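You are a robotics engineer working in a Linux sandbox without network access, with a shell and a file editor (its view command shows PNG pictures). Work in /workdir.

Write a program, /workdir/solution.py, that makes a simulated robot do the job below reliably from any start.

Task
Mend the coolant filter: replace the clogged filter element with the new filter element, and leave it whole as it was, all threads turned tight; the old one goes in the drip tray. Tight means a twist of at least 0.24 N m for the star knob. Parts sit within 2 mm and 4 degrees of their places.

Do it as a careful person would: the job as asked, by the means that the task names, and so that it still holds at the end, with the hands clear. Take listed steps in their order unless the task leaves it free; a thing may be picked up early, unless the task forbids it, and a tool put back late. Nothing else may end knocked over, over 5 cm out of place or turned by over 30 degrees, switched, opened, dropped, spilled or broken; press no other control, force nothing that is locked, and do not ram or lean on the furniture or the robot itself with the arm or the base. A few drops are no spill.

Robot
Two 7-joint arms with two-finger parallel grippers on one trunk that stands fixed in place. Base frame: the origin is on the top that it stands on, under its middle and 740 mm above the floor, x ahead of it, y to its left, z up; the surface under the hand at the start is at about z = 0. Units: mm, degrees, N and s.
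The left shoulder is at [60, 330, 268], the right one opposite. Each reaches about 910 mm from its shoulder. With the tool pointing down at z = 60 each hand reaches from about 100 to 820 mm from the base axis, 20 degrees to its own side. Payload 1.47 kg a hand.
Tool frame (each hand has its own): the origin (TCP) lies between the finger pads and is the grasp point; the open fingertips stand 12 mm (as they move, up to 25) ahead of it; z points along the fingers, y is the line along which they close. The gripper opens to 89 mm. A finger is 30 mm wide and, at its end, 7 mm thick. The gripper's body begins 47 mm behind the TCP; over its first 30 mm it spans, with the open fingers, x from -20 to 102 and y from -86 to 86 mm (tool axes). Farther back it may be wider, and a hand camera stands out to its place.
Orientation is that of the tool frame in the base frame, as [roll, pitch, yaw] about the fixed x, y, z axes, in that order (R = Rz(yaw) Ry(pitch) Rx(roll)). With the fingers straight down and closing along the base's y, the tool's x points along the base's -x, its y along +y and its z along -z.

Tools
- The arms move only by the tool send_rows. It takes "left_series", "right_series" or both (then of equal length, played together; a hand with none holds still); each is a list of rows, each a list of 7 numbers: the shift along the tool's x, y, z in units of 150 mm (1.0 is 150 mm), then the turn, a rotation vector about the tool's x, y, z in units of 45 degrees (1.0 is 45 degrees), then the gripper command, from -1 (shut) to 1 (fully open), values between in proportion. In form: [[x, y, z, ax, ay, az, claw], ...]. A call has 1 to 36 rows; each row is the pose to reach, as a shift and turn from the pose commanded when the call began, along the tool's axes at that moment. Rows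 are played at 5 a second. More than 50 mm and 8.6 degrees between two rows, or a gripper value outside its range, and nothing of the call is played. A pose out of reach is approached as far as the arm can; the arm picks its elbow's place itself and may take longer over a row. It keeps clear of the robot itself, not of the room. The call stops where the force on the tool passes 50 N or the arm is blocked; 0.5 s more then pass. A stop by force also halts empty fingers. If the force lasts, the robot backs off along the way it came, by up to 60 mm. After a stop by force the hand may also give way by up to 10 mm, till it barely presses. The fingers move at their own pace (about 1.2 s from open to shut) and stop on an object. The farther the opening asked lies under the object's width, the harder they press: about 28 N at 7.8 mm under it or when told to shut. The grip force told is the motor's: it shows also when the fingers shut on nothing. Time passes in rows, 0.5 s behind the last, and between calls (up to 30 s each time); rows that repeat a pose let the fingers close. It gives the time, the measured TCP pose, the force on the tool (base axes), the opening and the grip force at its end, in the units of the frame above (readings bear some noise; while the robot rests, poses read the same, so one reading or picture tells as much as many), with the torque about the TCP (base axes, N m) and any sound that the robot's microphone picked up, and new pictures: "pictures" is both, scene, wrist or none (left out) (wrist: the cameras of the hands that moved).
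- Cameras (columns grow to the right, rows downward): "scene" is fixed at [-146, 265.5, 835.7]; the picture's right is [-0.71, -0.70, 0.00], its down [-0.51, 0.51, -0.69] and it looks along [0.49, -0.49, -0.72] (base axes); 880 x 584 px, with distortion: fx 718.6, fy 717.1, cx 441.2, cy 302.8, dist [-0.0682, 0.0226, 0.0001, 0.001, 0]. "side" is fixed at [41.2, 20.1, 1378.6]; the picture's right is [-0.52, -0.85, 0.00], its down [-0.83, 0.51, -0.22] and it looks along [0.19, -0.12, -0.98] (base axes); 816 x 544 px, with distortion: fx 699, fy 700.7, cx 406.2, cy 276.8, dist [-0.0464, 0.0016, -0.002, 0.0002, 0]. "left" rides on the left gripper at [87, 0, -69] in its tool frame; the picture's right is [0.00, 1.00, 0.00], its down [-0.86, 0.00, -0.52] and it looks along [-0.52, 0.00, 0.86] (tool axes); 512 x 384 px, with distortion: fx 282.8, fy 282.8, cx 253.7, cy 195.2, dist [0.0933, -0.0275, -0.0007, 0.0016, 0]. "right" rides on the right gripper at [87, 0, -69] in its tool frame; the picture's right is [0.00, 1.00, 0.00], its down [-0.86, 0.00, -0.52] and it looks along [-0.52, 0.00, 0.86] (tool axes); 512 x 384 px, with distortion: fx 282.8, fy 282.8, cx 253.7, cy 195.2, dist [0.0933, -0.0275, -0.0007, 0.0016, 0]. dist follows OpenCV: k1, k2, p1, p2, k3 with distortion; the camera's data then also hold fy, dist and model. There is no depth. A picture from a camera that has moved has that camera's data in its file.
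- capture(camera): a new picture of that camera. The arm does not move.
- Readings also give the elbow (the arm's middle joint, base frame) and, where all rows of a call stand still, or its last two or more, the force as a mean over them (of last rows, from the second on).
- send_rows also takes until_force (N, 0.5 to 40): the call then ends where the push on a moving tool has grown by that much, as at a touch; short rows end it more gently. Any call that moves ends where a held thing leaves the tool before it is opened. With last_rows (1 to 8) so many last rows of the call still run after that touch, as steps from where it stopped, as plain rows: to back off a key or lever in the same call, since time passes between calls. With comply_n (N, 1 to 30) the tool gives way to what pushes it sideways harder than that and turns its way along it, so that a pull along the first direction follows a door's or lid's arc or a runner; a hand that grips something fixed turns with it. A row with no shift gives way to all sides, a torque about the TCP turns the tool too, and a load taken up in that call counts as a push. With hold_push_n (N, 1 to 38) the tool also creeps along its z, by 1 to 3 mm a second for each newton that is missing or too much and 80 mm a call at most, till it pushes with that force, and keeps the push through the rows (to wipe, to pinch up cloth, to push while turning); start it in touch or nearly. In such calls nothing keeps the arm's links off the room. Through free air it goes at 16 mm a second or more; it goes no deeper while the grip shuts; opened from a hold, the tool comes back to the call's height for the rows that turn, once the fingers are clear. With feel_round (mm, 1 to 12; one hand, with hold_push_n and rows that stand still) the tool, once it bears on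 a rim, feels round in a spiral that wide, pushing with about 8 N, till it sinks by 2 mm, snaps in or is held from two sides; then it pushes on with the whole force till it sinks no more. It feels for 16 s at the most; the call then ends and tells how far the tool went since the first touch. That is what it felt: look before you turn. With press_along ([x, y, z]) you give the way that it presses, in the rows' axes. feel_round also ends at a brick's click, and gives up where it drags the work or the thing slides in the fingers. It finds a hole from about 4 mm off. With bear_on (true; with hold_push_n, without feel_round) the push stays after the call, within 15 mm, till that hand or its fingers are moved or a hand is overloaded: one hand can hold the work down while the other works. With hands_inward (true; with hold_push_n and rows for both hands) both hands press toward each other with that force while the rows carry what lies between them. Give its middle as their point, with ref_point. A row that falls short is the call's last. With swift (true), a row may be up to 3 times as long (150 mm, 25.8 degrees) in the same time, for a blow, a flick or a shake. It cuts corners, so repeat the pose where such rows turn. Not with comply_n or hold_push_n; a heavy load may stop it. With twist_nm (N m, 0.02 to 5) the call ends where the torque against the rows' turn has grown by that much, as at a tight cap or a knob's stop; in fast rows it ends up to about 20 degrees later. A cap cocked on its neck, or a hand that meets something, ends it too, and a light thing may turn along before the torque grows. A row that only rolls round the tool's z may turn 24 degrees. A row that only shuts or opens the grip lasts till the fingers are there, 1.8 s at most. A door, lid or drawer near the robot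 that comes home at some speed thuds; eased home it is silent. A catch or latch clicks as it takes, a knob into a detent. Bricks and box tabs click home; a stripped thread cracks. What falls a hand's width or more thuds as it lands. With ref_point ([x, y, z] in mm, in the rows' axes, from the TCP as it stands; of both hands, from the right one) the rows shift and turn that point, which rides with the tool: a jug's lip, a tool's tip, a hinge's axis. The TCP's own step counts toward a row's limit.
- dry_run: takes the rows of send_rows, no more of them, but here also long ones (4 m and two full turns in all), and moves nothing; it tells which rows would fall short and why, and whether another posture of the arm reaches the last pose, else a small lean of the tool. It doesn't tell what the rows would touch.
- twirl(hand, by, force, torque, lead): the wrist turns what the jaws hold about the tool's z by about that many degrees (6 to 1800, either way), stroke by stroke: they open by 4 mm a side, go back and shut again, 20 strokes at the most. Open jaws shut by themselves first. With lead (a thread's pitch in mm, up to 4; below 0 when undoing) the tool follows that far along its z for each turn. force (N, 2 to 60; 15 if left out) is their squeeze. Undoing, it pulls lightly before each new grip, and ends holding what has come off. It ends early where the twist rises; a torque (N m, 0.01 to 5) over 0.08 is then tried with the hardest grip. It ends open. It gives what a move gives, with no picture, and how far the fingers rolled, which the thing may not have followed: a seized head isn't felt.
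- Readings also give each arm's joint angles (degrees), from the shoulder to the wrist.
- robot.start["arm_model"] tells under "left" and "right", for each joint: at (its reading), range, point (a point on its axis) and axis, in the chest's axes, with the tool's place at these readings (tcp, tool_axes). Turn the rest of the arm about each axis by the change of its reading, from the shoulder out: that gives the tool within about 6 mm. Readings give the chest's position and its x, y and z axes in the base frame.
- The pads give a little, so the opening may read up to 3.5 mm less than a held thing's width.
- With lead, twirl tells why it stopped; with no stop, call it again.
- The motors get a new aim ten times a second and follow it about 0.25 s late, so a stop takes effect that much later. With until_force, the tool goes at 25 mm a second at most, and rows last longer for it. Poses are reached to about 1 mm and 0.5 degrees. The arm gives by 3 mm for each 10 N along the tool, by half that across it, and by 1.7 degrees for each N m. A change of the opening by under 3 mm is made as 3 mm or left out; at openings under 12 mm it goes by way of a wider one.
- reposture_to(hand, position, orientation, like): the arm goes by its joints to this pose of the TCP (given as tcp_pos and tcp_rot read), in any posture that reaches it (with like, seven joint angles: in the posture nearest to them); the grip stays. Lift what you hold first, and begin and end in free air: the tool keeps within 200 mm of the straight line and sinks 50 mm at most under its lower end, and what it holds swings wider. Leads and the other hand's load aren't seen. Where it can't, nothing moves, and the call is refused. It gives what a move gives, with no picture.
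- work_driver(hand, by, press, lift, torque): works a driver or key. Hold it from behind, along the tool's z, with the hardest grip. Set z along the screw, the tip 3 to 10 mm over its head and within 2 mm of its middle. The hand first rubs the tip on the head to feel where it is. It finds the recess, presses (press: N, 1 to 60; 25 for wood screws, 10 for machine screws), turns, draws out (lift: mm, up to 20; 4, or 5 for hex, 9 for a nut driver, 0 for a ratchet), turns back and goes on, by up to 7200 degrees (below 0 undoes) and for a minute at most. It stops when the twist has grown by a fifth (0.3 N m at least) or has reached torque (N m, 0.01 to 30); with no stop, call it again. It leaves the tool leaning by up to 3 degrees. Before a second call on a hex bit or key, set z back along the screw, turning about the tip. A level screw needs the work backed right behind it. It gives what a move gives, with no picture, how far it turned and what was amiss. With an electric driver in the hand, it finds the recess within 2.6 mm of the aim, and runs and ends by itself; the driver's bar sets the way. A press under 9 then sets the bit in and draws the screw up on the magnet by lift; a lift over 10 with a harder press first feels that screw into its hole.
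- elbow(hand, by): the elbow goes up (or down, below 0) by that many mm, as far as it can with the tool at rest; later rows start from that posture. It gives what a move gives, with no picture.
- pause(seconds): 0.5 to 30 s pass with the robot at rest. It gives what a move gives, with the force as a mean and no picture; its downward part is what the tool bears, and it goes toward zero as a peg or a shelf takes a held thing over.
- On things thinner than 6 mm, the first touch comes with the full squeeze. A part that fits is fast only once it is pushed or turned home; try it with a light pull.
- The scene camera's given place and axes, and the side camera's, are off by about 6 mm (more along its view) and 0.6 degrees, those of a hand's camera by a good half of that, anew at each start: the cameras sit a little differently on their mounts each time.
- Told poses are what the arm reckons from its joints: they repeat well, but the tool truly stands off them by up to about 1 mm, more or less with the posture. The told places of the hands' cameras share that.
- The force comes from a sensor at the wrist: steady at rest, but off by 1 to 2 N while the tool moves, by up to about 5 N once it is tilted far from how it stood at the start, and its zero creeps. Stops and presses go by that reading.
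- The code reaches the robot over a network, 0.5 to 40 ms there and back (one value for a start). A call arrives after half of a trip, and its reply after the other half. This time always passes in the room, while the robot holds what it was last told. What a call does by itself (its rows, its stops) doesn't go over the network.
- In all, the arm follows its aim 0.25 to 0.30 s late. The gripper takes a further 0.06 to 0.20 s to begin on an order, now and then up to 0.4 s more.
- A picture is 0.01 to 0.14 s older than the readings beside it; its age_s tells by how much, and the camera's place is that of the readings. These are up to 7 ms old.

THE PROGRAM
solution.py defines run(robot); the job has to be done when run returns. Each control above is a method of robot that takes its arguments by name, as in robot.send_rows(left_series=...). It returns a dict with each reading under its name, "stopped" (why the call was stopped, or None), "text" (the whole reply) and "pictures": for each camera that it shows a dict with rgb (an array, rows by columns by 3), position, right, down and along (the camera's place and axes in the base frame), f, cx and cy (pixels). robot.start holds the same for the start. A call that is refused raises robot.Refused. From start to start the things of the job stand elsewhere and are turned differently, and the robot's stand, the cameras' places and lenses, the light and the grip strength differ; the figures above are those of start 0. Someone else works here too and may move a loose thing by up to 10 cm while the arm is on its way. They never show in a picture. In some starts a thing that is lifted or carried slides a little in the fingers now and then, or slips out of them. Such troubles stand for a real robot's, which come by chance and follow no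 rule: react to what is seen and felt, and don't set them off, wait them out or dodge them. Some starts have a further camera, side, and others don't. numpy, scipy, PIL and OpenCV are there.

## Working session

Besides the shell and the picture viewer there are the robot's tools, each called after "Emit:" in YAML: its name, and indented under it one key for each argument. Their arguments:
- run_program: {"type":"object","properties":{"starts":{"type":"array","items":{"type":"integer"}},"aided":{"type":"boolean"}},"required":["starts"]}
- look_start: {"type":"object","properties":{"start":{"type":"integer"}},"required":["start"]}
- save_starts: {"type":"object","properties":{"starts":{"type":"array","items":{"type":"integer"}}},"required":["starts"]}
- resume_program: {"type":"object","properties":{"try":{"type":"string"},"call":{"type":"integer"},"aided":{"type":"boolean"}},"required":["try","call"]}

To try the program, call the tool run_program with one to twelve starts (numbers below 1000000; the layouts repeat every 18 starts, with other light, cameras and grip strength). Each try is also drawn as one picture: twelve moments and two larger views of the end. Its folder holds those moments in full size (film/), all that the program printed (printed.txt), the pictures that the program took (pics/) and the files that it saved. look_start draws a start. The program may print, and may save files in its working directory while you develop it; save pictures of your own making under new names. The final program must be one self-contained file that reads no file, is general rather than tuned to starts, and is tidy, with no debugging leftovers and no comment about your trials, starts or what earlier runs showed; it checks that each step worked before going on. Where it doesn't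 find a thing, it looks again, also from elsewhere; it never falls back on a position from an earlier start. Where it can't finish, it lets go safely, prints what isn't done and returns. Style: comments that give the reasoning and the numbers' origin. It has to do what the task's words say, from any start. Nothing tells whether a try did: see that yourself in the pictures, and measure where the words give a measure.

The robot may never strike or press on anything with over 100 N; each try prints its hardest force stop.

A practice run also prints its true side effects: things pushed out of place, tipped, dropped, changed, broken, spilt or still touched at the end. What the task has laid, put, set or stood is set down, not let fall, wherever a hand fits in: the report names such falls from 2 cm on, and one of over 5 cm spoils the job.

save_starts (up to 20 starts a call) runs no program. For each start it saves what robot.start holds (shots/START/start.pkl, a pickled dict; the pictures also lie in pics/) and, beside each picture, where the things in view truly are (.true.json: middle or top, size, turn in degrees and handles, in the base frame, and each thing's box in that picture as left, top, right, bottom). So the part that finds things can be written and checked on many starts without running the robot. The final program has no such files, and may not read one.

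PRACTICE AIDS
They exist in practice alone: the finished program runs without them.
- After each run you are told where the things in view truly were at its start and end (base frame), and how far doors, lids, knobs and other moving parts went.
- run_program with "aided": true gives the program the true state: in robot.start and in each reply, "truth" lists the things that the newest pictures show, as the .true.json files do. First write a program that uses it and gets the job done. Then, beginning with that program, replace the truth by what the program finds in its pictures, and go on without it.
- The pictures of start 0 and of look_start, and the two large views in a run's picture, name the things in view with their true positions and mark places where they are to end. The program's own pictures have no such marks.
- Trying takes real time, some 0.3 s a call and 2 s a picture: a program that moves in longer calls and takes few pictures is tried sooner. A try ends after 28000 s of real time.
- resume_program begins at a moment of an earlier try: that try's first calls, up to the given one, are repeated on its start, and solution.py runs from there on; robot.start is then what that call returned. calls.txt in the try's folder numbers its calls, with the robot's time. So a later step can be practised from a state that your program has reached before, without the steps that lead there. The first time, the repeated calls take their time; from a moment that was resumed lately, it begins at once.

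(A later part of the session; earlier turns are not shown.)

View /workdir/v/a.png

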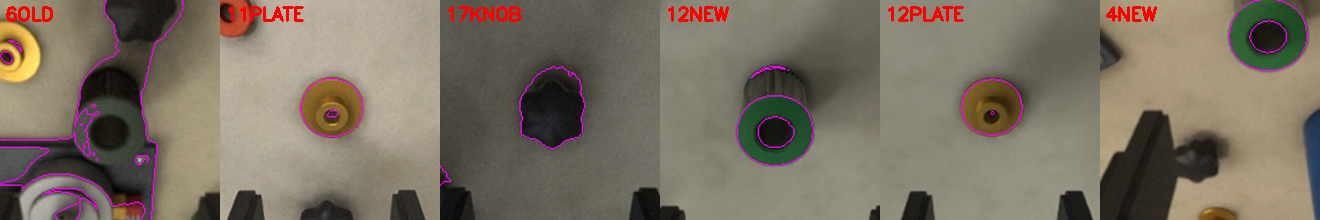

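```bash
cd /workdir && wc -l src/*.py dev/debug.py && cat build.sh && cat src/10_head.py src/20_parts.py
```

```text
   70 src/10_head.py
  112 src/20_parts.py
  303 src/30_vision.py
  298 src/40_arm.py
  578 src/50_job.py
   82 dev/debug.py
 1443 total
#!/bin/bash
# build.sh [final|extra files]
cd /workdir
if [ "$1" = final ]; then cat src/*.py > solution.py; else cat src/*.py dev/debug.py "$@" > solution.py; fi
python3 -c "import ast;ast.parse(open('solution.py').read())" && wc -l solution.py
"""Replace the element of the coolant filter.

The filter is a stack on one tie rod: element, pressure plate, housing, sealing
collar, star knob.  The right hand takes it apart from the top, parks each part
on a free patch of the bench, stands the clogged element in the drip tray, and
builds the stack up again round the new one.  Units: mm, degrees, N.
"""
from dataclasses import dataclass
from itertools import chain, product

import cv2
import numpy as np
from scipy.optimize import least_squares, minimize
from scipy.spatial import ConvexHull
from scipy.spatial.distance import cdist
from scipy.spatial.transform import Rotation


class Trouble(Exception):
    """A step did not work."""


class NoRoom(Trouble):
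    """The arm can't get to a place without touching something."""


class Lost(Trouble):
    """The part has slipped, or isn't where it should be, and has to be sought."""


def unit(angle):
    return np.array([np.cos(np.radians(angle)), np.sin(np.radians(angle))])


def bearing(v):
    return float(np.degrees(np.arctan2(v[1], v[0])))


def wrap(angle, period=360):
    return (angle + period / 2) % period - period / 2


def turn(vector):
    """Rotation matrix of a rotation vector in degrees."""
    return cv2.Rodrigues(np.radians(np.asarray(vector, float)))[0]


def spin(angle):
    return turn([0, 0, angle])


def at(xy, z):
    return np.array([xy[0], xy[1], z], float)


def ring(radius, z, lobes=0.0):
    """72 points on a level circle; with lobes, on the knob's six-pointed star."""
    a = np.radians(np.arange(0, 360, 5))
    r = radius - lobes * (1 - np.cos(6 * a)) / 2
    return np.c_[r * np.cos(a), r * np.sin(a), np.full(len(a), z)]


def drum(radius, bottom, top, lobes=0.0):
    return np.r_[ring(radius, bottom, lobes), ring(radius, top, lobes)]


def box(half_x, half_y, bottom, top):
    return np.array([[x, y, z] for x in (-half_x, half_x) for y in (-half_y, half_y) for z in (bottom, top)], float)


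# ------------------------------------------------------------------ the things

@dataclass(frozen=True, eq=False)
class Part:
    name: str
    colour: str
    mark: np.ndarray     # the piece of that colour by which it is measured while upright
    pieces: tuple        # convex bodies that make it up, the widest first; its foot is at the origin
    width: float         # across the place where it is gripped
    grip: float          # the TCP's height over its foot when it is gripped
    seat: float          # the height of its foot in the whole filter
    rights: float        # let go at this tilt, its weight still pulls it upright
    reversible: bool = False

    @property
    def solid(self):
        return np.concatenate(self.pieces)

    @property
    def radius(self):
        return self.solid[:, 0].max()

    @property
    def height(self):
        return self.solid[:, 2].max()

    @property
    def middle(self):
        return np.array([0, 0, self.height / 2])


# Sizes are those of the filter's parts.  The fingertips stand 21 to 25 mm ahead
# of the TCP, so each grip height leaves them a few mm over what lies under the
# gripped piece.  The tilts are some 12 degrees short of tipping over.
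KNOB = Part("star knob", "dark", drum(19.7, 10.5, 21.8, 3.4), (drum(18.5, 10.5, 21.8), drum(9, 0, 10.5)), 35, 31, 121, 20)
COLLAR = Part("sealing collar", "red", drum(11.1, 0.3, 8.6), (drum(11, 0, 9),), 22, 27, 112, 50, True)
HOUSING = Part("filter housing", "blue", drum(28.8, 0, 81.3), (drum(29, 0, 82),), 58, 78, 30, 20)
PLATE = Part("pressure plate", "yellow", np.r_[drum(19.1, 0, 3), ring(9, 13.7)], (drum(19, 0, 3), drum(9, 3, 14)), 18, 31, 92, 64)
OLD = Part("clogged element", "dark", drum(21, 0, 55.7), (drum(21, 0, 56),), 42, 60, 36, 20, True)
NEW = Part("new element", "green", drum(21, 52.5, 55.7), (drum(21, 0, 56),), 42, 60, 36, 20, True)

ROD_TOP = 128
PITCH = 1.25
BASE_PLATE = box(46.5, 68.3, 0, 6)
# What stays fixed, as upright blocks (half lengths, rounding, height): base
# plate, pipe fittings, spigot, core tube, tie rod.
FIXTURE = (((46, 68), 0, 6), ((0, 52), 12, 30), ((0, 0), 34, 36), ((0, 0), 13, 82), ((0, 0), 4, ROD_TOP))
TRAY = box(55, 70, 0, 30)
TRAY_FLOOR = 4

# The leaflet is a board of 420 x 300 mm that leans back at 60 degrees on a
# stand 190 mm deep.  Its coloured drawings serve as landmarks: colour, mm to
# the left of the board's middle, mm up the board.
LEAFLET = np.array([[x, y, z] for x, z in ((-97, 0), (62, 266), (98, 266), (98, 0)) for y in (-210, 210)], float)
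DRAWINGS = (("blue", -151, 215), ("blue", -186, 258), ("blue", -51, 76), ("blue", -152, 78),
            ("red", 150, 74), ("red", 116, 124), ("yellow", -50, 202), ("yellow", -85, 257),
            ("green", 51, 226), ("green", 16, 264))


@dataclass
class Place:
    """Where a thing's foot is, and how the thing is turned."""
    pos: np.ndarray
    rot: np.ndarray

    @property
    def xy(self):
        return self.pos[:2]

    @property
    def yaw(self):
        return bearing(self.rot[:, 0])

    @property
    def tilt(self):
        return float(np.degrees(np.arccos(np.clip(self.rot[2, 2], -1, 1))))

    @property
    def upright(self):
        return self.tilt < 0.01

    def outward(self, points):
        return points @ self.rot.T + self.pos

    def inward(self, points):
        return (points - self.pos) @ self.rot

    def inverse(self):
        return Place(-self.pos @ self.rot, self.rot.T)

    def raised(self, height):
        return Place(self.pos + [0, 0, height], self.rot)

    def __mul__(self, other):
        return Place(self.outward(other.pos), self.rot @ other.rot)


def standing(xy, z=0.0, yaw=0.0):
    return Place(at(xy, z), spin(yaw))


def within(place, corners, point, margin=0.0):
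    """Does a point lie over a box's ground plan?"""
    return bool(place and (np.abs(place.inward(point)[:2]) < corners[-1, :2] + margin).all())


def leaflet_gap(leaflet, points):
    """Distance of points from the wedge that the leaflet and its stand fill."""
    x, y, z = np.moveaxis(leaflet.inward(points), -1, 0)
    return np.max([np.abs(y) - 210, z * 0.5 - (x + 92) * 0.866, z - 266, x - 98], axis=0)
```

```bash
cd /workdir && cat src/30_vision.py
```

```text
# ---------------------------------------------------------------------- seeing

class View:
    """A picture with its camera's place; mount corrects that (shift in mm, turn in degrees)."""

    def __init__(self, picture, mount=np.zeros(6)):
        self.picture = picture
        self.hidden = np.zeros(picture["rgb"].shape[:2], np.uint8)
        self.lens = np.array([[picture["f"], 0, picture["cx"]],
                              [0, picture.get("fy", picture["f"]), picture["cy"]], [0, 0, 1]])
        self.dist = np.array(picture.get("dist", np.zeros(5)), float)
        self.remount(mount)
        # The brighter half of any picture is bench, wall or arm, all nearly
        # grey: scaling it to one value takes out brightness and colour cast.
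        rgb = picture["rgb"].astype(np.float32)
        light = rgb.sum(2)
        self.rgb = rgb * (np.float32([180, 177, 162]) / np.median(rgb[light >= np.median(light)], axis=0))
        self.darkness = np.full(self.hidden.shape, 85, np.float32)
        self.tints = {}

    def remount(self, mount):
        axes = np.array([self.picture[k] for k in ("right", "down", "along")], float).T
        self.camera = Place(np.array(self.picture["position"], float) + axes @ mount[:3], axes @ turn(mount[3:]))

    def project(self, points):
        """Pixels of points; those behind the camera or far outside its view land off the picture."""
        x, y, z = self.camera.inward(np.atleast_2d(points)).T
        x, y = x / np.maximum(z, 1), y / np.maximum(z, 1)
        k1, k2, p1, p2, k3 = self.dist
        r2 = x * x + y * y
        near = np.minimum(r2, 1.6)
        scale = 1 + near * (k1 + near * (k2 + near * k3))
        u = x * scale + 2 * p1 * x * y + p2 * (near + 2 * x * x)
        v = y * scale + 2 * p2 * x * y + p1 * (near + 2 * y * y)
        pixels = np.c_[u, v] * np.diag(self.lens)[:2] + self.lens[:2, 2]
        return np.where((z > 1)[:, None], np.clip(pixels, -3000, 3000), -3000)

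    def ground(self, pixel, z):
        """The point at height z that a pixel shows."""
        flat = cv2.undistortPoints(np.float64([[pixel]]), self.lens, self.dist).ravel()
        ray = self.camera.rot @ [flat[0], flat[1], 1]
        return self.camera.pos + ray * (z - self.camera.pos[2]) / min(ray[2], -1e-3)

    def tint(self, colour):
        """For each pixel: by how much it passes the limit for this colour.

        Hue is judged by contrasts between channels, which shade leaves alone.
        Each limit lies midway between the part and whatever comes nearest to
        it: the blue-grey base plate, the old element's dull cap, the bench.
        """
        if colour not in self.tints:
            r, g, b = cv2.split(cv2.GaussianBlur(self.rgb, (0, 0), 0.7))

            def over(first, second):
                return (first - second) / (first + second + 14)

            value = np.maximum(np.maximum(r, g), b)
            self.tints = {"blue": over(b, r) - 0.2, "green": over(g, np.maximum(r, b)) - 0.13,
                          "red": over(r, g) - 0.26, "yellow": np.minimum(over(g, b) - 0.26, 0.28 - over(r, g)),
                          "dark": np.minimum(over(self.darkness, value), 0.15 - over(b, r)),
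                          "slate": over(85, value) + over(b, r) + 0.08}
        return self.tints[colour]

    def mask(self, colour):
        return (self.tint(colour) > 0) & (self.hidden == 0)

    def cover(self, *bodies):
        """The pixels inside the outlines of convex bodies."""
        image = np.zeros_like(self.hidden)
        for points in bodies:
            cv2.fillConvexPoly(image, cv2.convexHull(np.int32(self.project(points) * 16)), 1, shift=4)
        return image > 0

    def hide(self, points):
        self.hidden[self.cover(points)] = 1

    def discount(self, points):
        """In front of this body, which is dark itself, only what is a third darker still counts as dark."""
        region = cv2.dilate(np.uint8(self.cover(points)), np.ones((5, 5), np.uint8)) > 0
        values = self.rgb[region & (self.hidden == 0)].max(1)
        if len(values) > 50:
            self.darkness[region] = min(85, 0.67 * np.percentile(values, 60))
            self.tints = {}

    def shown(self, pixels):
        """Which pixels lie in the picture and are not hidden."""
        return sample(1 - self.hidden.astype(np.float32), pixels) > 0.99

    def match(self, points, colour):
        """How well a body's outline and the patch of its colour there overlap (0 to 1), and how much of it shows."""
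        whole = cv2.contourArea(cv2.convexHull(np.float32(self.project(points))))
        inside = self.cover(points) & (self.hidden == 0)
        if whole < 20 or inside.sum() < 20:
            return 0.0, 0.0
        reach = 2 * int(1 + 0.2 * np.sqrt(whole)) + 1
        around = cv2.dilate(np.uint8(inside), np.ones((reach, reach), np.uint8)) > 0
        patch = self.mask(colour) & around
        return (patch & inside).sum() / (patch | inside).sum(), inside.sum() / whole


def sample(image, pixels):
    grid = np.float32(pixels).reshape(-1, 2)
    rows = np.zeros((-(-len(grid) // 1000) * 1000, 2), np.float32)   # remap takes 32767 a row at most
    rows[:len(grid)] = grid
    values = cv2.remap(image, rows.reshape(-1, 1000, 2), None, cv2.INTER_LINEAR)
    return values.reshape(len(rows), *image.shape[2:])[:len(grid)].reshape(*np.shape(pixels)[:-1], *image.shape[2:])


def find_leaflet(views):
    """Let the drawings vote for the leaflet's place on a 5 mm grid; None where too few agree."""
    x, y = np.meshgrid(np.arange(-100, 1000, 5.0), np.arange(-700, 800, 5.0), indexing="ij")
    plans = []
    for colour, _, up in DRAWINGS:
        points = np.c_[x.ravel(), y.ravel(), np.full(x.size, 3 + 0.866 * up)]
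        seen = [sample(np.float32(v.mask(colour)), v.project(points)).reshape(x.shape) for v in views]
        # Blurring by 8 mm allows for the cameras' errors; the cap keeps one big patch from outvoting the rest.
        plans.append(sum(np.minimum(cv2.GaussianBlur(s, (0, 0), 1.6), 0.25) for s in seen))
    best = (0, 0, None)
    for yaw in range(-90, 91, 2):
        votes = []
        for plan, (_, left, up) in zip(plans, DRAWINGS):
            dx, dy = spin(yaw)[:2, :2] @ [0.5 * up - 91, left] / 5
            votes.append(cv2.warpAffine(plan, np.float32([[1, 0, -dy], [0, 1, -dx]]), plan.shape[::-1]))
        total = np.sqrt(votes).sum(0)
        i = np.unravel_index(total.argmax(), total.shape)
        if total[i] > best[0]:
            best = (total[i], sum(v[i] > 0.08 for v in votes), standing((x[i], y[i]), 0, yaw))
    return best[2] if best[1] >= 7 else None


def sightings(views, shape, colour, z, allowed):
    """Patches of a colour that have the outline of an upright body at height z, as (match, xy), best first."""
    found = []
    middle = (shape[:, 2].min() + shape[:, 2].max()) / 2
    for view in views:
        count, _, stats, centres = cv2.connectedComponentsWithStats(np.uint8(view.mask(colour)))
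        for i in range(1, count):
            xy = view.ground(centres[i], z + middle)[:2]
            if stats[i, cv2.CC_STAT_AREA] >= 25 and np.abs(xy).max() < 1100 and allowed(view, at(xy, z + middle)):
                match, shown = view.match(shape + at(xy, z), colour)
                found.append((match * min(1, shown), xy))
    return sorted(found, key=lambda f: -f[0])


def find_tray(views, allowed):
    """Fit the tray's box to the largest yellow patches; gives (match, place)."""
    best = (0, None)
    for _, xy in sightings(views, ring(62, 15), "yellow", 0, allowed)[:2]:
        def match(x):
            fits = [v.match(standing(x[:2], 0, x[2]).outward(TRAY), "yellow") for v in views]
            return max(m * min(1, s / 0.7) for m, s in fits)

        guess = max((np.r_[xy, yaw] for yaw in range(0, 180, 30)), key=match)
        for step in (16, 16, 8, 8, 4, 2):
            for axis in np.eye(3):
                guess = max((guess, guess + step * axis, guess - step * axis), key=match)
        best = max(best, (match(guess), standing(guess[:2], 0, guess[2])), key=lambda b: b[0])
    return best


def height_on_rod(views, part, xy):
    """The height of a part's foot, if it is on the rod that stands at xy."""
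    def match(z):
        return np.mean([view.match(part.mark + at(xy, z), part.colour)[0] for view in views])

    z = max(range(int(part.seat) - 6, ROD_TOP + 6, 2), key=match)
    return z if match(z) > 0.55 else None


def find_pose(views, part, xy, floor):
    """How a part lies near xy, from its silhouettes seen from several sides; gives (match, place).

    floor(point) is the height of what it would rest on.
    """
    size, sights = np.hypot(part.radius, part.height / 2), []
    for view in views:
        near = view.cover(drum(size + 15, 0, 2 * size + 6) + at(xy, 0)) & (view.hidden == 0)
        patch = near & (view.mask(part.colour) | (view.mask("dark") if part is NEW else False))
        if patch.sum() > 30:
            sights.append((view, patch, view.hidden == 0))
    if len(sights) < 2:
        return 0.0, None

    def place(x):
        """x: its middle, how far it floats over the floor, its tilt and the bearing of that."""
        rot = spin(x[4]) @ turn([0, x[3], 0])
        low = (part.solid @ rot[2]).min()
        return Place(at(x[:2] - (rot @ part.middle)[:2], floor(at(x, 0)) + x[2] - low), rot)

    def misfit(x):
        pose, matches = place(x), []
        for view, patch, shown in sights:
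            inside = view.cover(*(pose.outward(piece) for piece in part.pieces)) & shown
            matches.append(np.count_nonzero(inside & patch) / np.count_nonzero(inside | patch))
        return 0.002 * x[2] ** 2 - np.mean(matches)

    middle = np.mean([view.ground(np.argwhere(patch).mean(0)[::-1], size / 2)[:2] for view, patch, _ in sights], axis=0)
    fits = []
    for tilt in (0, 45, 90, 135, 180):
        x = min((np.r_[middle, 0, tilt, way] for way in range(0, 360, 30)), key=misfit)
        for scale in (1, 0.4):
            simplex = x + scale * np.r_[np.zeros((1, 5)), np.diag([8, 8, 3, 15, 30])]
            x = minimize(misfit, x, method="Nelder-Mead", options={"initial_simplex": simplex, "maxfev": 70}).x
        fits.append((-misfit(x), place(x)))
    match, pose = max(fits, key=lambda f: f[0])
    flipped = pose * Place(2 * part.middle, turn([0, 180, 0]))
    if part is HOUSING:
        # Its outline is the same either way round, but only its closed end shows the rod's hole.
        top, foot = (hole_contrast(views, end) for end in (pose, flipped))
        pose = pose if top > foot else flipped
    return match, flipped if part.reversible and pose.tilt > 90 else pose


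def hole_contrast(views, place):
    """How much the middle of the housing's top differs from the ring round it; a middling value if it faces no camera."""
    contrasts = []
    for view in views:
        sight = place.inward(view.camera.pos) - 2 * HOUSING.middle
        hole, around = (view.project(place.outward(ring(radius, HOUSING.height))) for radius in (2, 12))
        if sight[2] > 0.35 * np.linalg.norm(sight) and view.shown(around).all():
            inner, outer = sample(view.rgb, hole).mean(0), np.median(sample(view.rgb, around), axis=0)
            contrasts.append(np.abs(inner - outer).sum() / outer.sum())
    return np.mean(contrasts) if contrasts else 0.15


def outline(view, shape, place):
    """Points of a body that lie on its outline in a view, with the outline's outward normals."""
    if shape is KNOB.mark:
        # The star is not convex: flanks that face the camera show their lower edge, the others their upper one.
        lower, upper = np.split(shape, 2)
        outward = np.cross(np.roll(lower, -1, 0) - np.roll(lower, 1, 0), [0, 0, 0.1])
        facing = ((place.inward(view.camera.pos) - lower) * outward).sum(1) > 0
        points = np.where(facing[:, None], lower, upper)
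        here, ahead, out = (view.project(place.outward(points + d)) for d in (0, np.cross([0, 0, 1], outward), outward))
        normals = (ahead - here)[:, ::-1] * [1, -1]
        normals *= np.sign((normals * (out - here)).sum(1, keepdims=True))
        return points, normals / (np.linalg.norm(normals, axis=1, keepdims=True) + 1e-9)
    pixels = view.project(place.outward(shape))
    hull = ConvexHull(pixels, qhull_options="QJ").vertices
    points, normals = [], []
    for i, j in zip(hull, np.roll(hull, -1)):
        along = pixels[j] - pixels[i]
        length = np.hypot(*along)
        # A long stretch is a true edge only on a box or up a cylinder's side; elsewhere it bridges a hollow.
        true_edge = len(shape) == 8 or np.hypot(*(shape[j] - shape[i])[:2]) < 2.6
        if length > 0.05 and true_edge:
            n = int(min(length, 600) / 4) + 1
            points += [shape[i] + (shape[j] - shape[i]) * (k + 0.5) / n for k in range(n)]
            normals += [np.array([along[1], -along[0]]) / length] * n
    return np.reshape(points, (-1, 3)), np.reshape(normals, (-1, 2))


def edges(view, shape, place, colour, reach):
    """Seek a body's outline within reach pixels: the points found, their normals and pixels, and how many were sought."""
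    points, normals = outline(view, shape, place)
    if len(points) == 0:
        return points, normals, normals, 0
    steps = np.arange(-reach - 4, reach + 4.1, 0.5)
    lines = view.project(place.outward(points))[:, None] + steps[:, None] * normals[:, None]
    tint, rgb = np.clip(sample(view.tint(colour), lines), -0.4, 0.3), sample(view.rgb, lines)
    shown = view.shown(lines)
    keep, pixels = [], []
    for i in range(len(points)):
        # The steepest fall of the tint, from a value near the limit or over it.
        drop = (tint[i, 5:-11] - tint[i, 11:-5]) * (tint[i, 4:-12] > -0.15)
        k = 8 + int(np.argmax(drop * (1 - 0.3 * np.abs(steps[8:-8]) / reach)))
        if drop[k - 8] < 0.09 or not shown[i, k - 6:k + 7].all():
            continue
        # The edge lies where the colour is halfway from that inside to that outside.
        inner, outer = rgb[i, k - 6:k - 3].mean(0), rgb[i, k + 4:k + 7].mean(0)
        mix = (rgb[i, k - 4:k + 5] - outer) @ (inner - outer) / max(((inner - outer) ** 2).sum(), 1)
        keep.append(i)
        pixels.append(lines[i, k] + normals[i] * 0.5 * (np.clip(mix, -0.1, 1.1).sum() - 4.5))
    return points[keep], normals[keep], np.reshape(pixels, (-1, 2)), shown[:, len(steps) // 2].sum()


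def fit(scene, start, spread, reaches=(8, 4, 2), first=None):
    """Fit parameters to outlines.

    scene(x) lists (view, shape, place, colour) for the parameters x; spread
    says how far each is expected to lie from start.  Gives x and the share of
    the visible outline that ends within a pixel of an edge.
    """
    start = np.array(start, float)
    x = start if first is None else first
    for reach in reaches:
        found = [edges(*item, reach) for item in scene(x)]
        if sum(len(f[0]) for f in found) < 10:
            return x, 0.0

        def misses(y):
            return np.concatenate([((view.project(place.outward(points)) - pixels) * normals).sum(1)
                                   for (view, _, place, _), (points, normals, pixels, _) in zip(scene(y), found)])

        def costs(y):
            # Cauchy's loss, so that edges of other things count for little.
            miss = misses(y) / (0.2 * reach)
            return np.r_[np.sign(miss) * np.sqrt(np.log1p(miss ** 2)), 2 * (y - start) / spread]

        x = least_squares(costs, x, max_nfev=12).x
    return x, (np.abs(misses(x)) < 1).sum() / max(sum(f[3] for f in found), 20)
```

```bash
cd /workdir && cat src/40_arm.py
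```

```text
# ---------------------------------------------------------------------- moving

def downward(yaw, lean=0.0):
    """The tool pointing down with its camera toward yaw; lean tips the wrist that way too."""
    return spin(yaw) @ turn([0, lean, 0]) @ turn([180, 0, 0])


def fingertip(opening):
    """How far the fingertips stand ahead of the TCP: they swing on arcs, from 25 mm shut to 12 mm open."""
    return 25.2 - 13.2 * ((opening - 16) / 73) ** 2


def past_corner(a, b):
    """Distance from a corner, given the distances from its two faces (below 0 inside)."""
    return np.where((a > 0) & (b > 0), np.hypot(a, b), np.maximum(a, b))


def finger_corners(opening):
    return box(15, opening / 2 + 7, 0, fingertip(opening))


def upright_lean(part, axis):
    """The tool's lean that stands a held part upright, given the part's axis in the tool's frame."""
    lean = bearing(-axis[[2, 0]])
    return wrap(lean + 20, 180) - 20 if part.reversible else lean


class Arm:
    """One arm: its kinematics, its newest readings and the commands that move it."""

    FINGERS = 16

    def __init__(self, robot, hand, readings):
        self.robot, self.hand, self.readings = robot, hand, readings
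        model = robot.start["arm_model"][hand]
        chest = Place(np.array(readings["chest position"]), np.array(readings["chest axes"]).T)
        self.zero, self.limits = np.array(model["at"]), np.array(model["range"])
        self.points, self.axes = chest.outward(np.array(model["point"])), np.array(model["axis"]) @ chest.rot.T
        self.axes /= np.linalg.norm(self.axes, axis=1, keepdims=True)
        self.first = chest * Place(np.array(model["tcp"]), np.array(model["tool_axes"]).T)
        self.base = self.points[0, :2]
        self.asked = self.opening
        self.load = None    # the held part, and its place in the tool's frame
        self.gripped = 0.0  # the opening at which it is held

    def reading(self, name):
        return np.array(self.readings[f"{self.hand}_{name}"], float)

    @property
    def tool(self):
        return Place(self.reading("tcp_pos"), Rotation.from_euler("xyz", self.reading("tcp_rot"), True).as_matrix())

    @property
    def joints(self):
        return self.reading("joint angles")

    @property
    def opening(self):
        return float(self.reading("opening"))

    def forward(self, q):
        """For rows of joint angles: the TCPs, the tools' axes, and a point and the axis of each joint."""
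        rot, pos, points, axes = np.tile(np.eye(3), (len(q), 1, 1)), 0, [], []
        for i, (point, axis) in enumerate(zip(self.points, self.axes)):
            points.append(rot @ point + pos)
            axes.append(rot @ axis)
            rot = rot @ Rotation.from_rotvec(np.outer(q[:, i] - self.zero[i], axis), True).as_matrix()
            pos = points[-1] - rot @ point
        return rot @ self.first.pos + pos, rot @ self.first.rot, np.stack(points, 1), np.stack(axes, 1)

    def solve(self, tools, seeds):
        """Joint angles for tool places, by damped least squares, and which of them are reached.

        The third joint stays as in the seeds: it picks the elbow's side.
        """
        want, want_rot = np.array([t.pos for t in tools]), np.array([t.rot for t in tools])
        q, free = np.array(seeds, float), [0, 1, 3, 4, 5, 6]
        for _ in range(20):
            pos, rot, points, axes = self.forward(q)
            miss = np.c_[want - pos, 200 * Rotation.from_matrix(want_rot @ rot.transpose(0, 2, 1)).as_rotvec()]
            slope = np.concatenate([np.cross(axes, pos[:, None] - points), 200 * axes], 2)[:, free]
            step = np.linalg.solve(slope @ slope.transpose(0, 2, 1) + 20 * np.eye(6), slope @ miss[..., None])
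            q[:, free] += np.clip(np.degrees(step[..., 0]), -15, 15)
        inside = (q > self.limits[:, 0] + 2) & (q < self.limits[:, 1] - 2)
        return q, inside.all(1) & (np.abs(miss).max(1) < 1)

    def seed(self, tool, swivel):
        """A posture near that for a tool place: elbow up, and swivel degrees to the side."""
        azimuth, sign = bearing(tool.xy - self.base), np.sign(self.axes[0, 2])
        return [sign * azimuth - swivel, 0, swivel, 120, 0, 60, wrap(sign * (azimuth - tool.yaw))]

    def body(self, q):
        """Balls that cover arm, hand and load in rows of postures: their centres and radii.

        The first two are the shoulder; those from FINGERS on are fingers and load.
        """
        pos, rot, points, axes = self.forward(q)
        shoulder, elbow, wrist, flange = (points[:, i] for i in (0, 3, 4, 6))
        links = [(shoulder + side * 65 * axes[:, 1], 60) for side in (-1, 1)]
        links += [(elbow + side * 45 * axes[:, 3], 63) for side in (-1, 1)]
        links += [((shoulder + points[:, 2]) / 2, 65), (points[:, 2], 60), (wrist, 60), (flange, 55)]
        links += [(elbow + (wrist - elbow) * k / 4, 67) for k in (1, 2, 3)]
        hand = [((0, -35, -85), 38), ((0, 35, -85), 38), ((0, 0, -135), 55), ((50, 0, -95), 20), ((87, 0, -69), 22)]
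        half, tip = self.opening / 2, fingertip(self.opening)
        for side in (-1, 1):
            hand += [((x, side * (half + 3.5), tip - 5), 5) for x in (-10, 0, 10)]
            hand += [((0, side * (half + out), tip - back), 16) for out, back in ((2, 28), (12, 50), (26, 72))]
        if self.load:
            part, place = self.load
            low = min(part.radius, part.height / 2)
            hand += [(place.outward(np.array([0, 0, z])), part.radius) for z in (low, part.height - low)]
        centres = [c for c, _ in links] + [rot @ np.array(c, float) + pos for c, _ in hand]
        return np.stack(centres, 1), np.array([r for _, r in links + hand], float)

    def call(self, control, **arguments):
        """Use a control of the robot and give the reason for a stop, if any; raises Lost if the load has gone."""
        self.readings.update(getattr(self.robot, control)(**arguments))
        stopped = self.readings["stopped"]
        if self.load and (abs(self.opening - self.gripped) > 2 or "left the tool" in str(stopped)):
            # Once they have had time to shut, empty fingers close far more than a shift in the grip would let them.
            self.readings.update(self.robot.pause(seconds=2))
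            if self.opening < 0.62 * self.gripped:
                part, self.load = self.load[0], None
                raise Lost(f"the {part.name} slipped out")
            self.gripped = self.opening
        return stopped

    def send(self, steps, **options):
        """Play rows of shift (mm) and turn (degrees) in the tool's axes."""
        claw = float(np.clip(self.asked / 44.5 - 1, -1, 1))
        rows = [[*(np.array(step, float) / ([150] * 3 + [45] * 3)).tolist(), claw] for step in steps]
        return self.call("send_rows", **{self.hand + "_series": rows}, **options)

    def move(self, goal, pace=30.0, **options):
        """Take the tool straight to a place, by pace mm and 6 degrees a row at most."""
        while True:
            way = self.tool.inverse() * goal
            whole = np.r_[way.pos, Rotation.from_matrix(way.rot).as_rotvec(degrees=True)]
            count = int(max(np.linalg.norm(whole[:3]) / pace, np.linalg.norm(whole[3:]) / 6)) + 1
            stopped = self.send([whole * k / count for k in range(1, min(count, 36) + 1)], **options)
            if stopped or count <= 36:
                return stopped

    def set_fingers(self, opening):
        self.asked = opening
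        self.send([np.zeros(6)])

    def assume(self, q):
        """Go to a posture by the joints."""
        pos, rot, _, _ = self.forward(q[None])
        return self.call("reposture_to", hand=self.hand, position=pos[0].tolist(), like=q.tolist(),
                         orientation=Rotation.from_matrix(rot[0]).as_euler("xyz", True).tolist())


class Room:
    """What is known to stand about, and ways that keep clear of it."""

    def __init__(self, arms):
        self.arms = arms
        self.leaflet = self.filter = self.tray = None
        self.places = {}    # where each part is, unless it is held or lost
        self.mishaps = []   # postures in which the right arm was stopped, or which the robot refused
        self.random = np.random.default_rng(0)
        # No wall can stand where the arms start, where their shoulders swing, or in the aisle behind them.
        self.known = [ring(140, 0)[::3] + at(arm.base - [back, 0], 0) for arm in arms for back in (0, 200)]
        for arm in arms:
            centres, radii = arm.body(arm.joints[None])
            self.known += [ring(r - 25, 0)[::6] + c for c, r in zip(centres[0], radii) if r > 25]

    def square_off(self):
        """The walls run square to the base plate, so the corners between the known things are free of them too."""
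        known = self.filter.inward(np.concatenate(self.known))
        self.known.append(self.filter.outward(np.array(list(product(*zip(known.min(0), known.max(0)))))))

    def wall_gap(self, points):
        """How far points lie inside the outline of all that is known: walls may stand anywhere beyond."""
        sides = ConvexHull(np.concatenate(self.known)[:, :2]).equations
        return -(points[..., :2] @ sides[:, :2].T + sides[:, 2]).max(-1)

    def floor(self, point):
        return BASE_PLATE[-1, 2] if within(self.filter, BASE_PLATE, point) else TRAY_FLOOR * within(self.tray, TRAY, point)

    def on_rod(self, part):
        place = self.places.get(part)
        return bool(place) and np.linalg.norm(place.xy - self.filter.xy) < 8 and place.pos[2] > 20

    def blocks(self):
        """What stands on the bench, as upright blocks: place, half lengths, rounding and height."""
        blocks = [(standing(arm.base), (0, 0), *size) for arm in self.arms for size in ((66, 20), (52, 200))]
        if self.filter:
            blocks += [(self.filter, *block) for block in FIXTURE]
        if self.tray:
            for half, side in product(np.diag(TRAY[-1, :2]), (-1, 1)):
                blocks.append((self.tray * standing(side * half), TRAY[-1, :2] - half, 3, TRAY[-1, 2]))
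        for part, place in self.places.items():
            middle, points = place.outward(part.middle), place.outward(part.solid)
            blocks.append((standing(middle), (0, 0), np.hypot(*(points - middle).T[:2]).max(), points[:, 2].max()))
        return blocks

    def gap(self, points, arm, aim=None):
        """Distance of points from the things, the trunk and the other arm; but not from what stands at aim."""
        gaps = [leaflet_gap(self.leaflet, points)] if self.leaflet else []
        for place, half, rounding, height in self.blocks():
            if aim is None or np.linalg.norm(place.xy - aim) > 8:
                x, y = np.moveaxis(np.abs(place.inward(points)[..., :2]) - half, -1, 0)
                gaps.append(past_corner(past_corner(x, y) - rounding, points[..., 2] - height))
        # The trunk is a foot with a bracket, and a pole that leans back.
        trunk = np.array([(0, 0, 30, 55), (45, 0, 95, 38)] + [(-16 * k, 0, 100 + 60 * k, 42) for k in range(11)])
        other = next(a for a in self.arms if a is not arm)
        centres, radii = other.body(other.joints[None])
        balls = cdist(points.reshape(-1, 3), np.r_[trunk[:, :3], centres[0]]) - np.r_[trunk[:, 3], radii]
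        return np.min(gaps + [balls.min(1).reshape(points.shape[:-1])], axis=0)

    def judge(self, arm, q, aim=None):
        """For rows of postures: the least gap, and a score in mm that grows with gaps up to 35 mm.

        Passing the known outline isn't forbidden, for mostly no wall is there, but it costs dearly.
        At an aim, fingers and load are meant to come close to the bench.
        """
        centres, radii = arm.body(q)
        gaps = self.gap(centres, arm, aim)
        last = None if aim is None else Arm.FINGERS
        gaps[:, :last] = np.minimum(gaps[:, :last], centres[:, :last, 2])
        gaps = np.minimum(gaps - radii, 35)[:, 2:]
        least, beyond = gaps.min(1), np.minimum(self.wall_gap(centres) - radii, 10).min(1)
        score = least + 0.2 * gaps.mean(1) + 1.5 * beyond + 5 * np.minimum(least - 8, 0)
        for mishap in self.mishaps:
            score -= 10 * np.maximum(20 - np.abs(q - mishap)[:, :6].max(1), 0)
        return least, score

    def choose(self, arm, tools, costs=0.0, rise=0.0, aim=None):
        """The best of several tool places, each to be entered from rise mm above: it and the posture up there."""
        swivels, index = np.array(list(product((0, -25, 25, -50, 50, -75, 75), range(len(tools))))).T
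        q = np.array([arm.seed(tools[i], swivel) for swivel, i in zip(swivels, index)])
        score = np.full(len(q), np.inf)
        for height in np.linspace(0, rise, 3 if rise else 1):
            q, reached = arm.solve([tools[i].raised(height) for i in index], q)
            gap, here = self.judge(arm, q, aim)
            q, index, score = (values[reached & (gap > 0)] for values in (q, index, np.minimum(score, here)))
            if len(q) == 0:
                raise NoRoom("the hand has no room")
        # A small swivel and a last joint near its middle leave room for whatever comes next.
        score -= (np.zeros(len(tools)) + costs)[index] + 0.08 * np.abs(q[:, 2]) + 0.05 * np.abs(q[:, 6])
        best = (score - 0.08 * np.abs(q - arm.joints)[:, :6].max(1)).argmax()
        return tools[index[best]], q[best]

    def route(self, arm, goal):
        """The corners of a way to a posture that touches nothing known.

        If the direct way is tighter than its ends, two corners on it are pushed
        about at random, hand and elbow, by less and less, and the best are kept.
        """
        def rate(ways):
            q = np.linspace(ways[:, :-1], ways[:, 1:], 9, axis=2)[:, :, 1:]
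            gap, score = (values.reshape(len(ways), -1) for values in self.judge(arm, q.reshape(-1, 7)))
            length = np.abs(np.diff(ways, axis=1))[..., :6].max(2).sum(1)
            return gap.min(1), score.min(1), score.min(1) + score.mean(1) - 0.2 * length

        best = direct = np.linspace(arm.joints, goal, 4)
        end_gaps, end_scores = self.judge(arm, direct[::3])
        (gap,), (worst,), (merit,) = rate(direct[None])
        if worst > end_scores.min() - 5:
            return direct[::3]
        pos, rot, _, _ = arm.forward(direct[1:3])
        push = np.zeros((2, 4))
        for spread in (60, 140, 100, 60, 30) + (140, 100, 60, 30) * (arm.load is None):
            noise = self.random.normal(size=(40, 1, 4)) + 0.6 * self.random.normal(size=(40, 2, 4))
            pushes = push + spread * noise * [0.8, 0.8, 0.8, 0.3]
            seeds = direct[1:3] + pushes[..., 3:] * [-1, 0, 1, 0, 0, 0, 0]
            tools = [Place(pos[k] + pair[k, :3], rot[k]) for pair in pushes for k in (0, 1)]
            corners, reached = arm.solve(tools, seeds.reshape(-1, 7))
            ways = np.tile(direct, (40, 1, 1))
            ways[:, 1:3] = corners.reshape(-1, 2, 7)
            gaps, _, merits = rate(ways)
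            merits[~reached.reshape(-1, 2).all(1)] = -np.inf
            if merits.max() > merit:
                i = merits.argmax()
                best, push, gap, merit = ways[i], pushes[i], gaps[i], merits[i]
        if gap < min(end_gaps[0], 3) - 1:
            raise NoRoom(f"the {arm.hand} arm finds no free way")
        return best

    def travel(self, arm, goal):
        """Bring the arm to a posture.  A load goes in short steps, which keeps it slow."""
        way = self.route(arm, goal)
        for start, end in zip(way, way[1:]):
            steps = int(np.abs(end - start)[:6].max() / (25 if arm.load else 70)) + 1
            for q in np.linspace(start, end, steps + 1)[1:]:
                try:
                    stopped = arm.assume(q)
                except arm.robot.Refused:
                    self.mishaps.append(q)
                    raise NoRoom(f"the {arm.hand} arm would meet the robot") from None
                if stopped:
                    self.mishaps.append(arm.joints)
                    raise Trouble(f"the {arm.hand} arm was stopped on its way")
```

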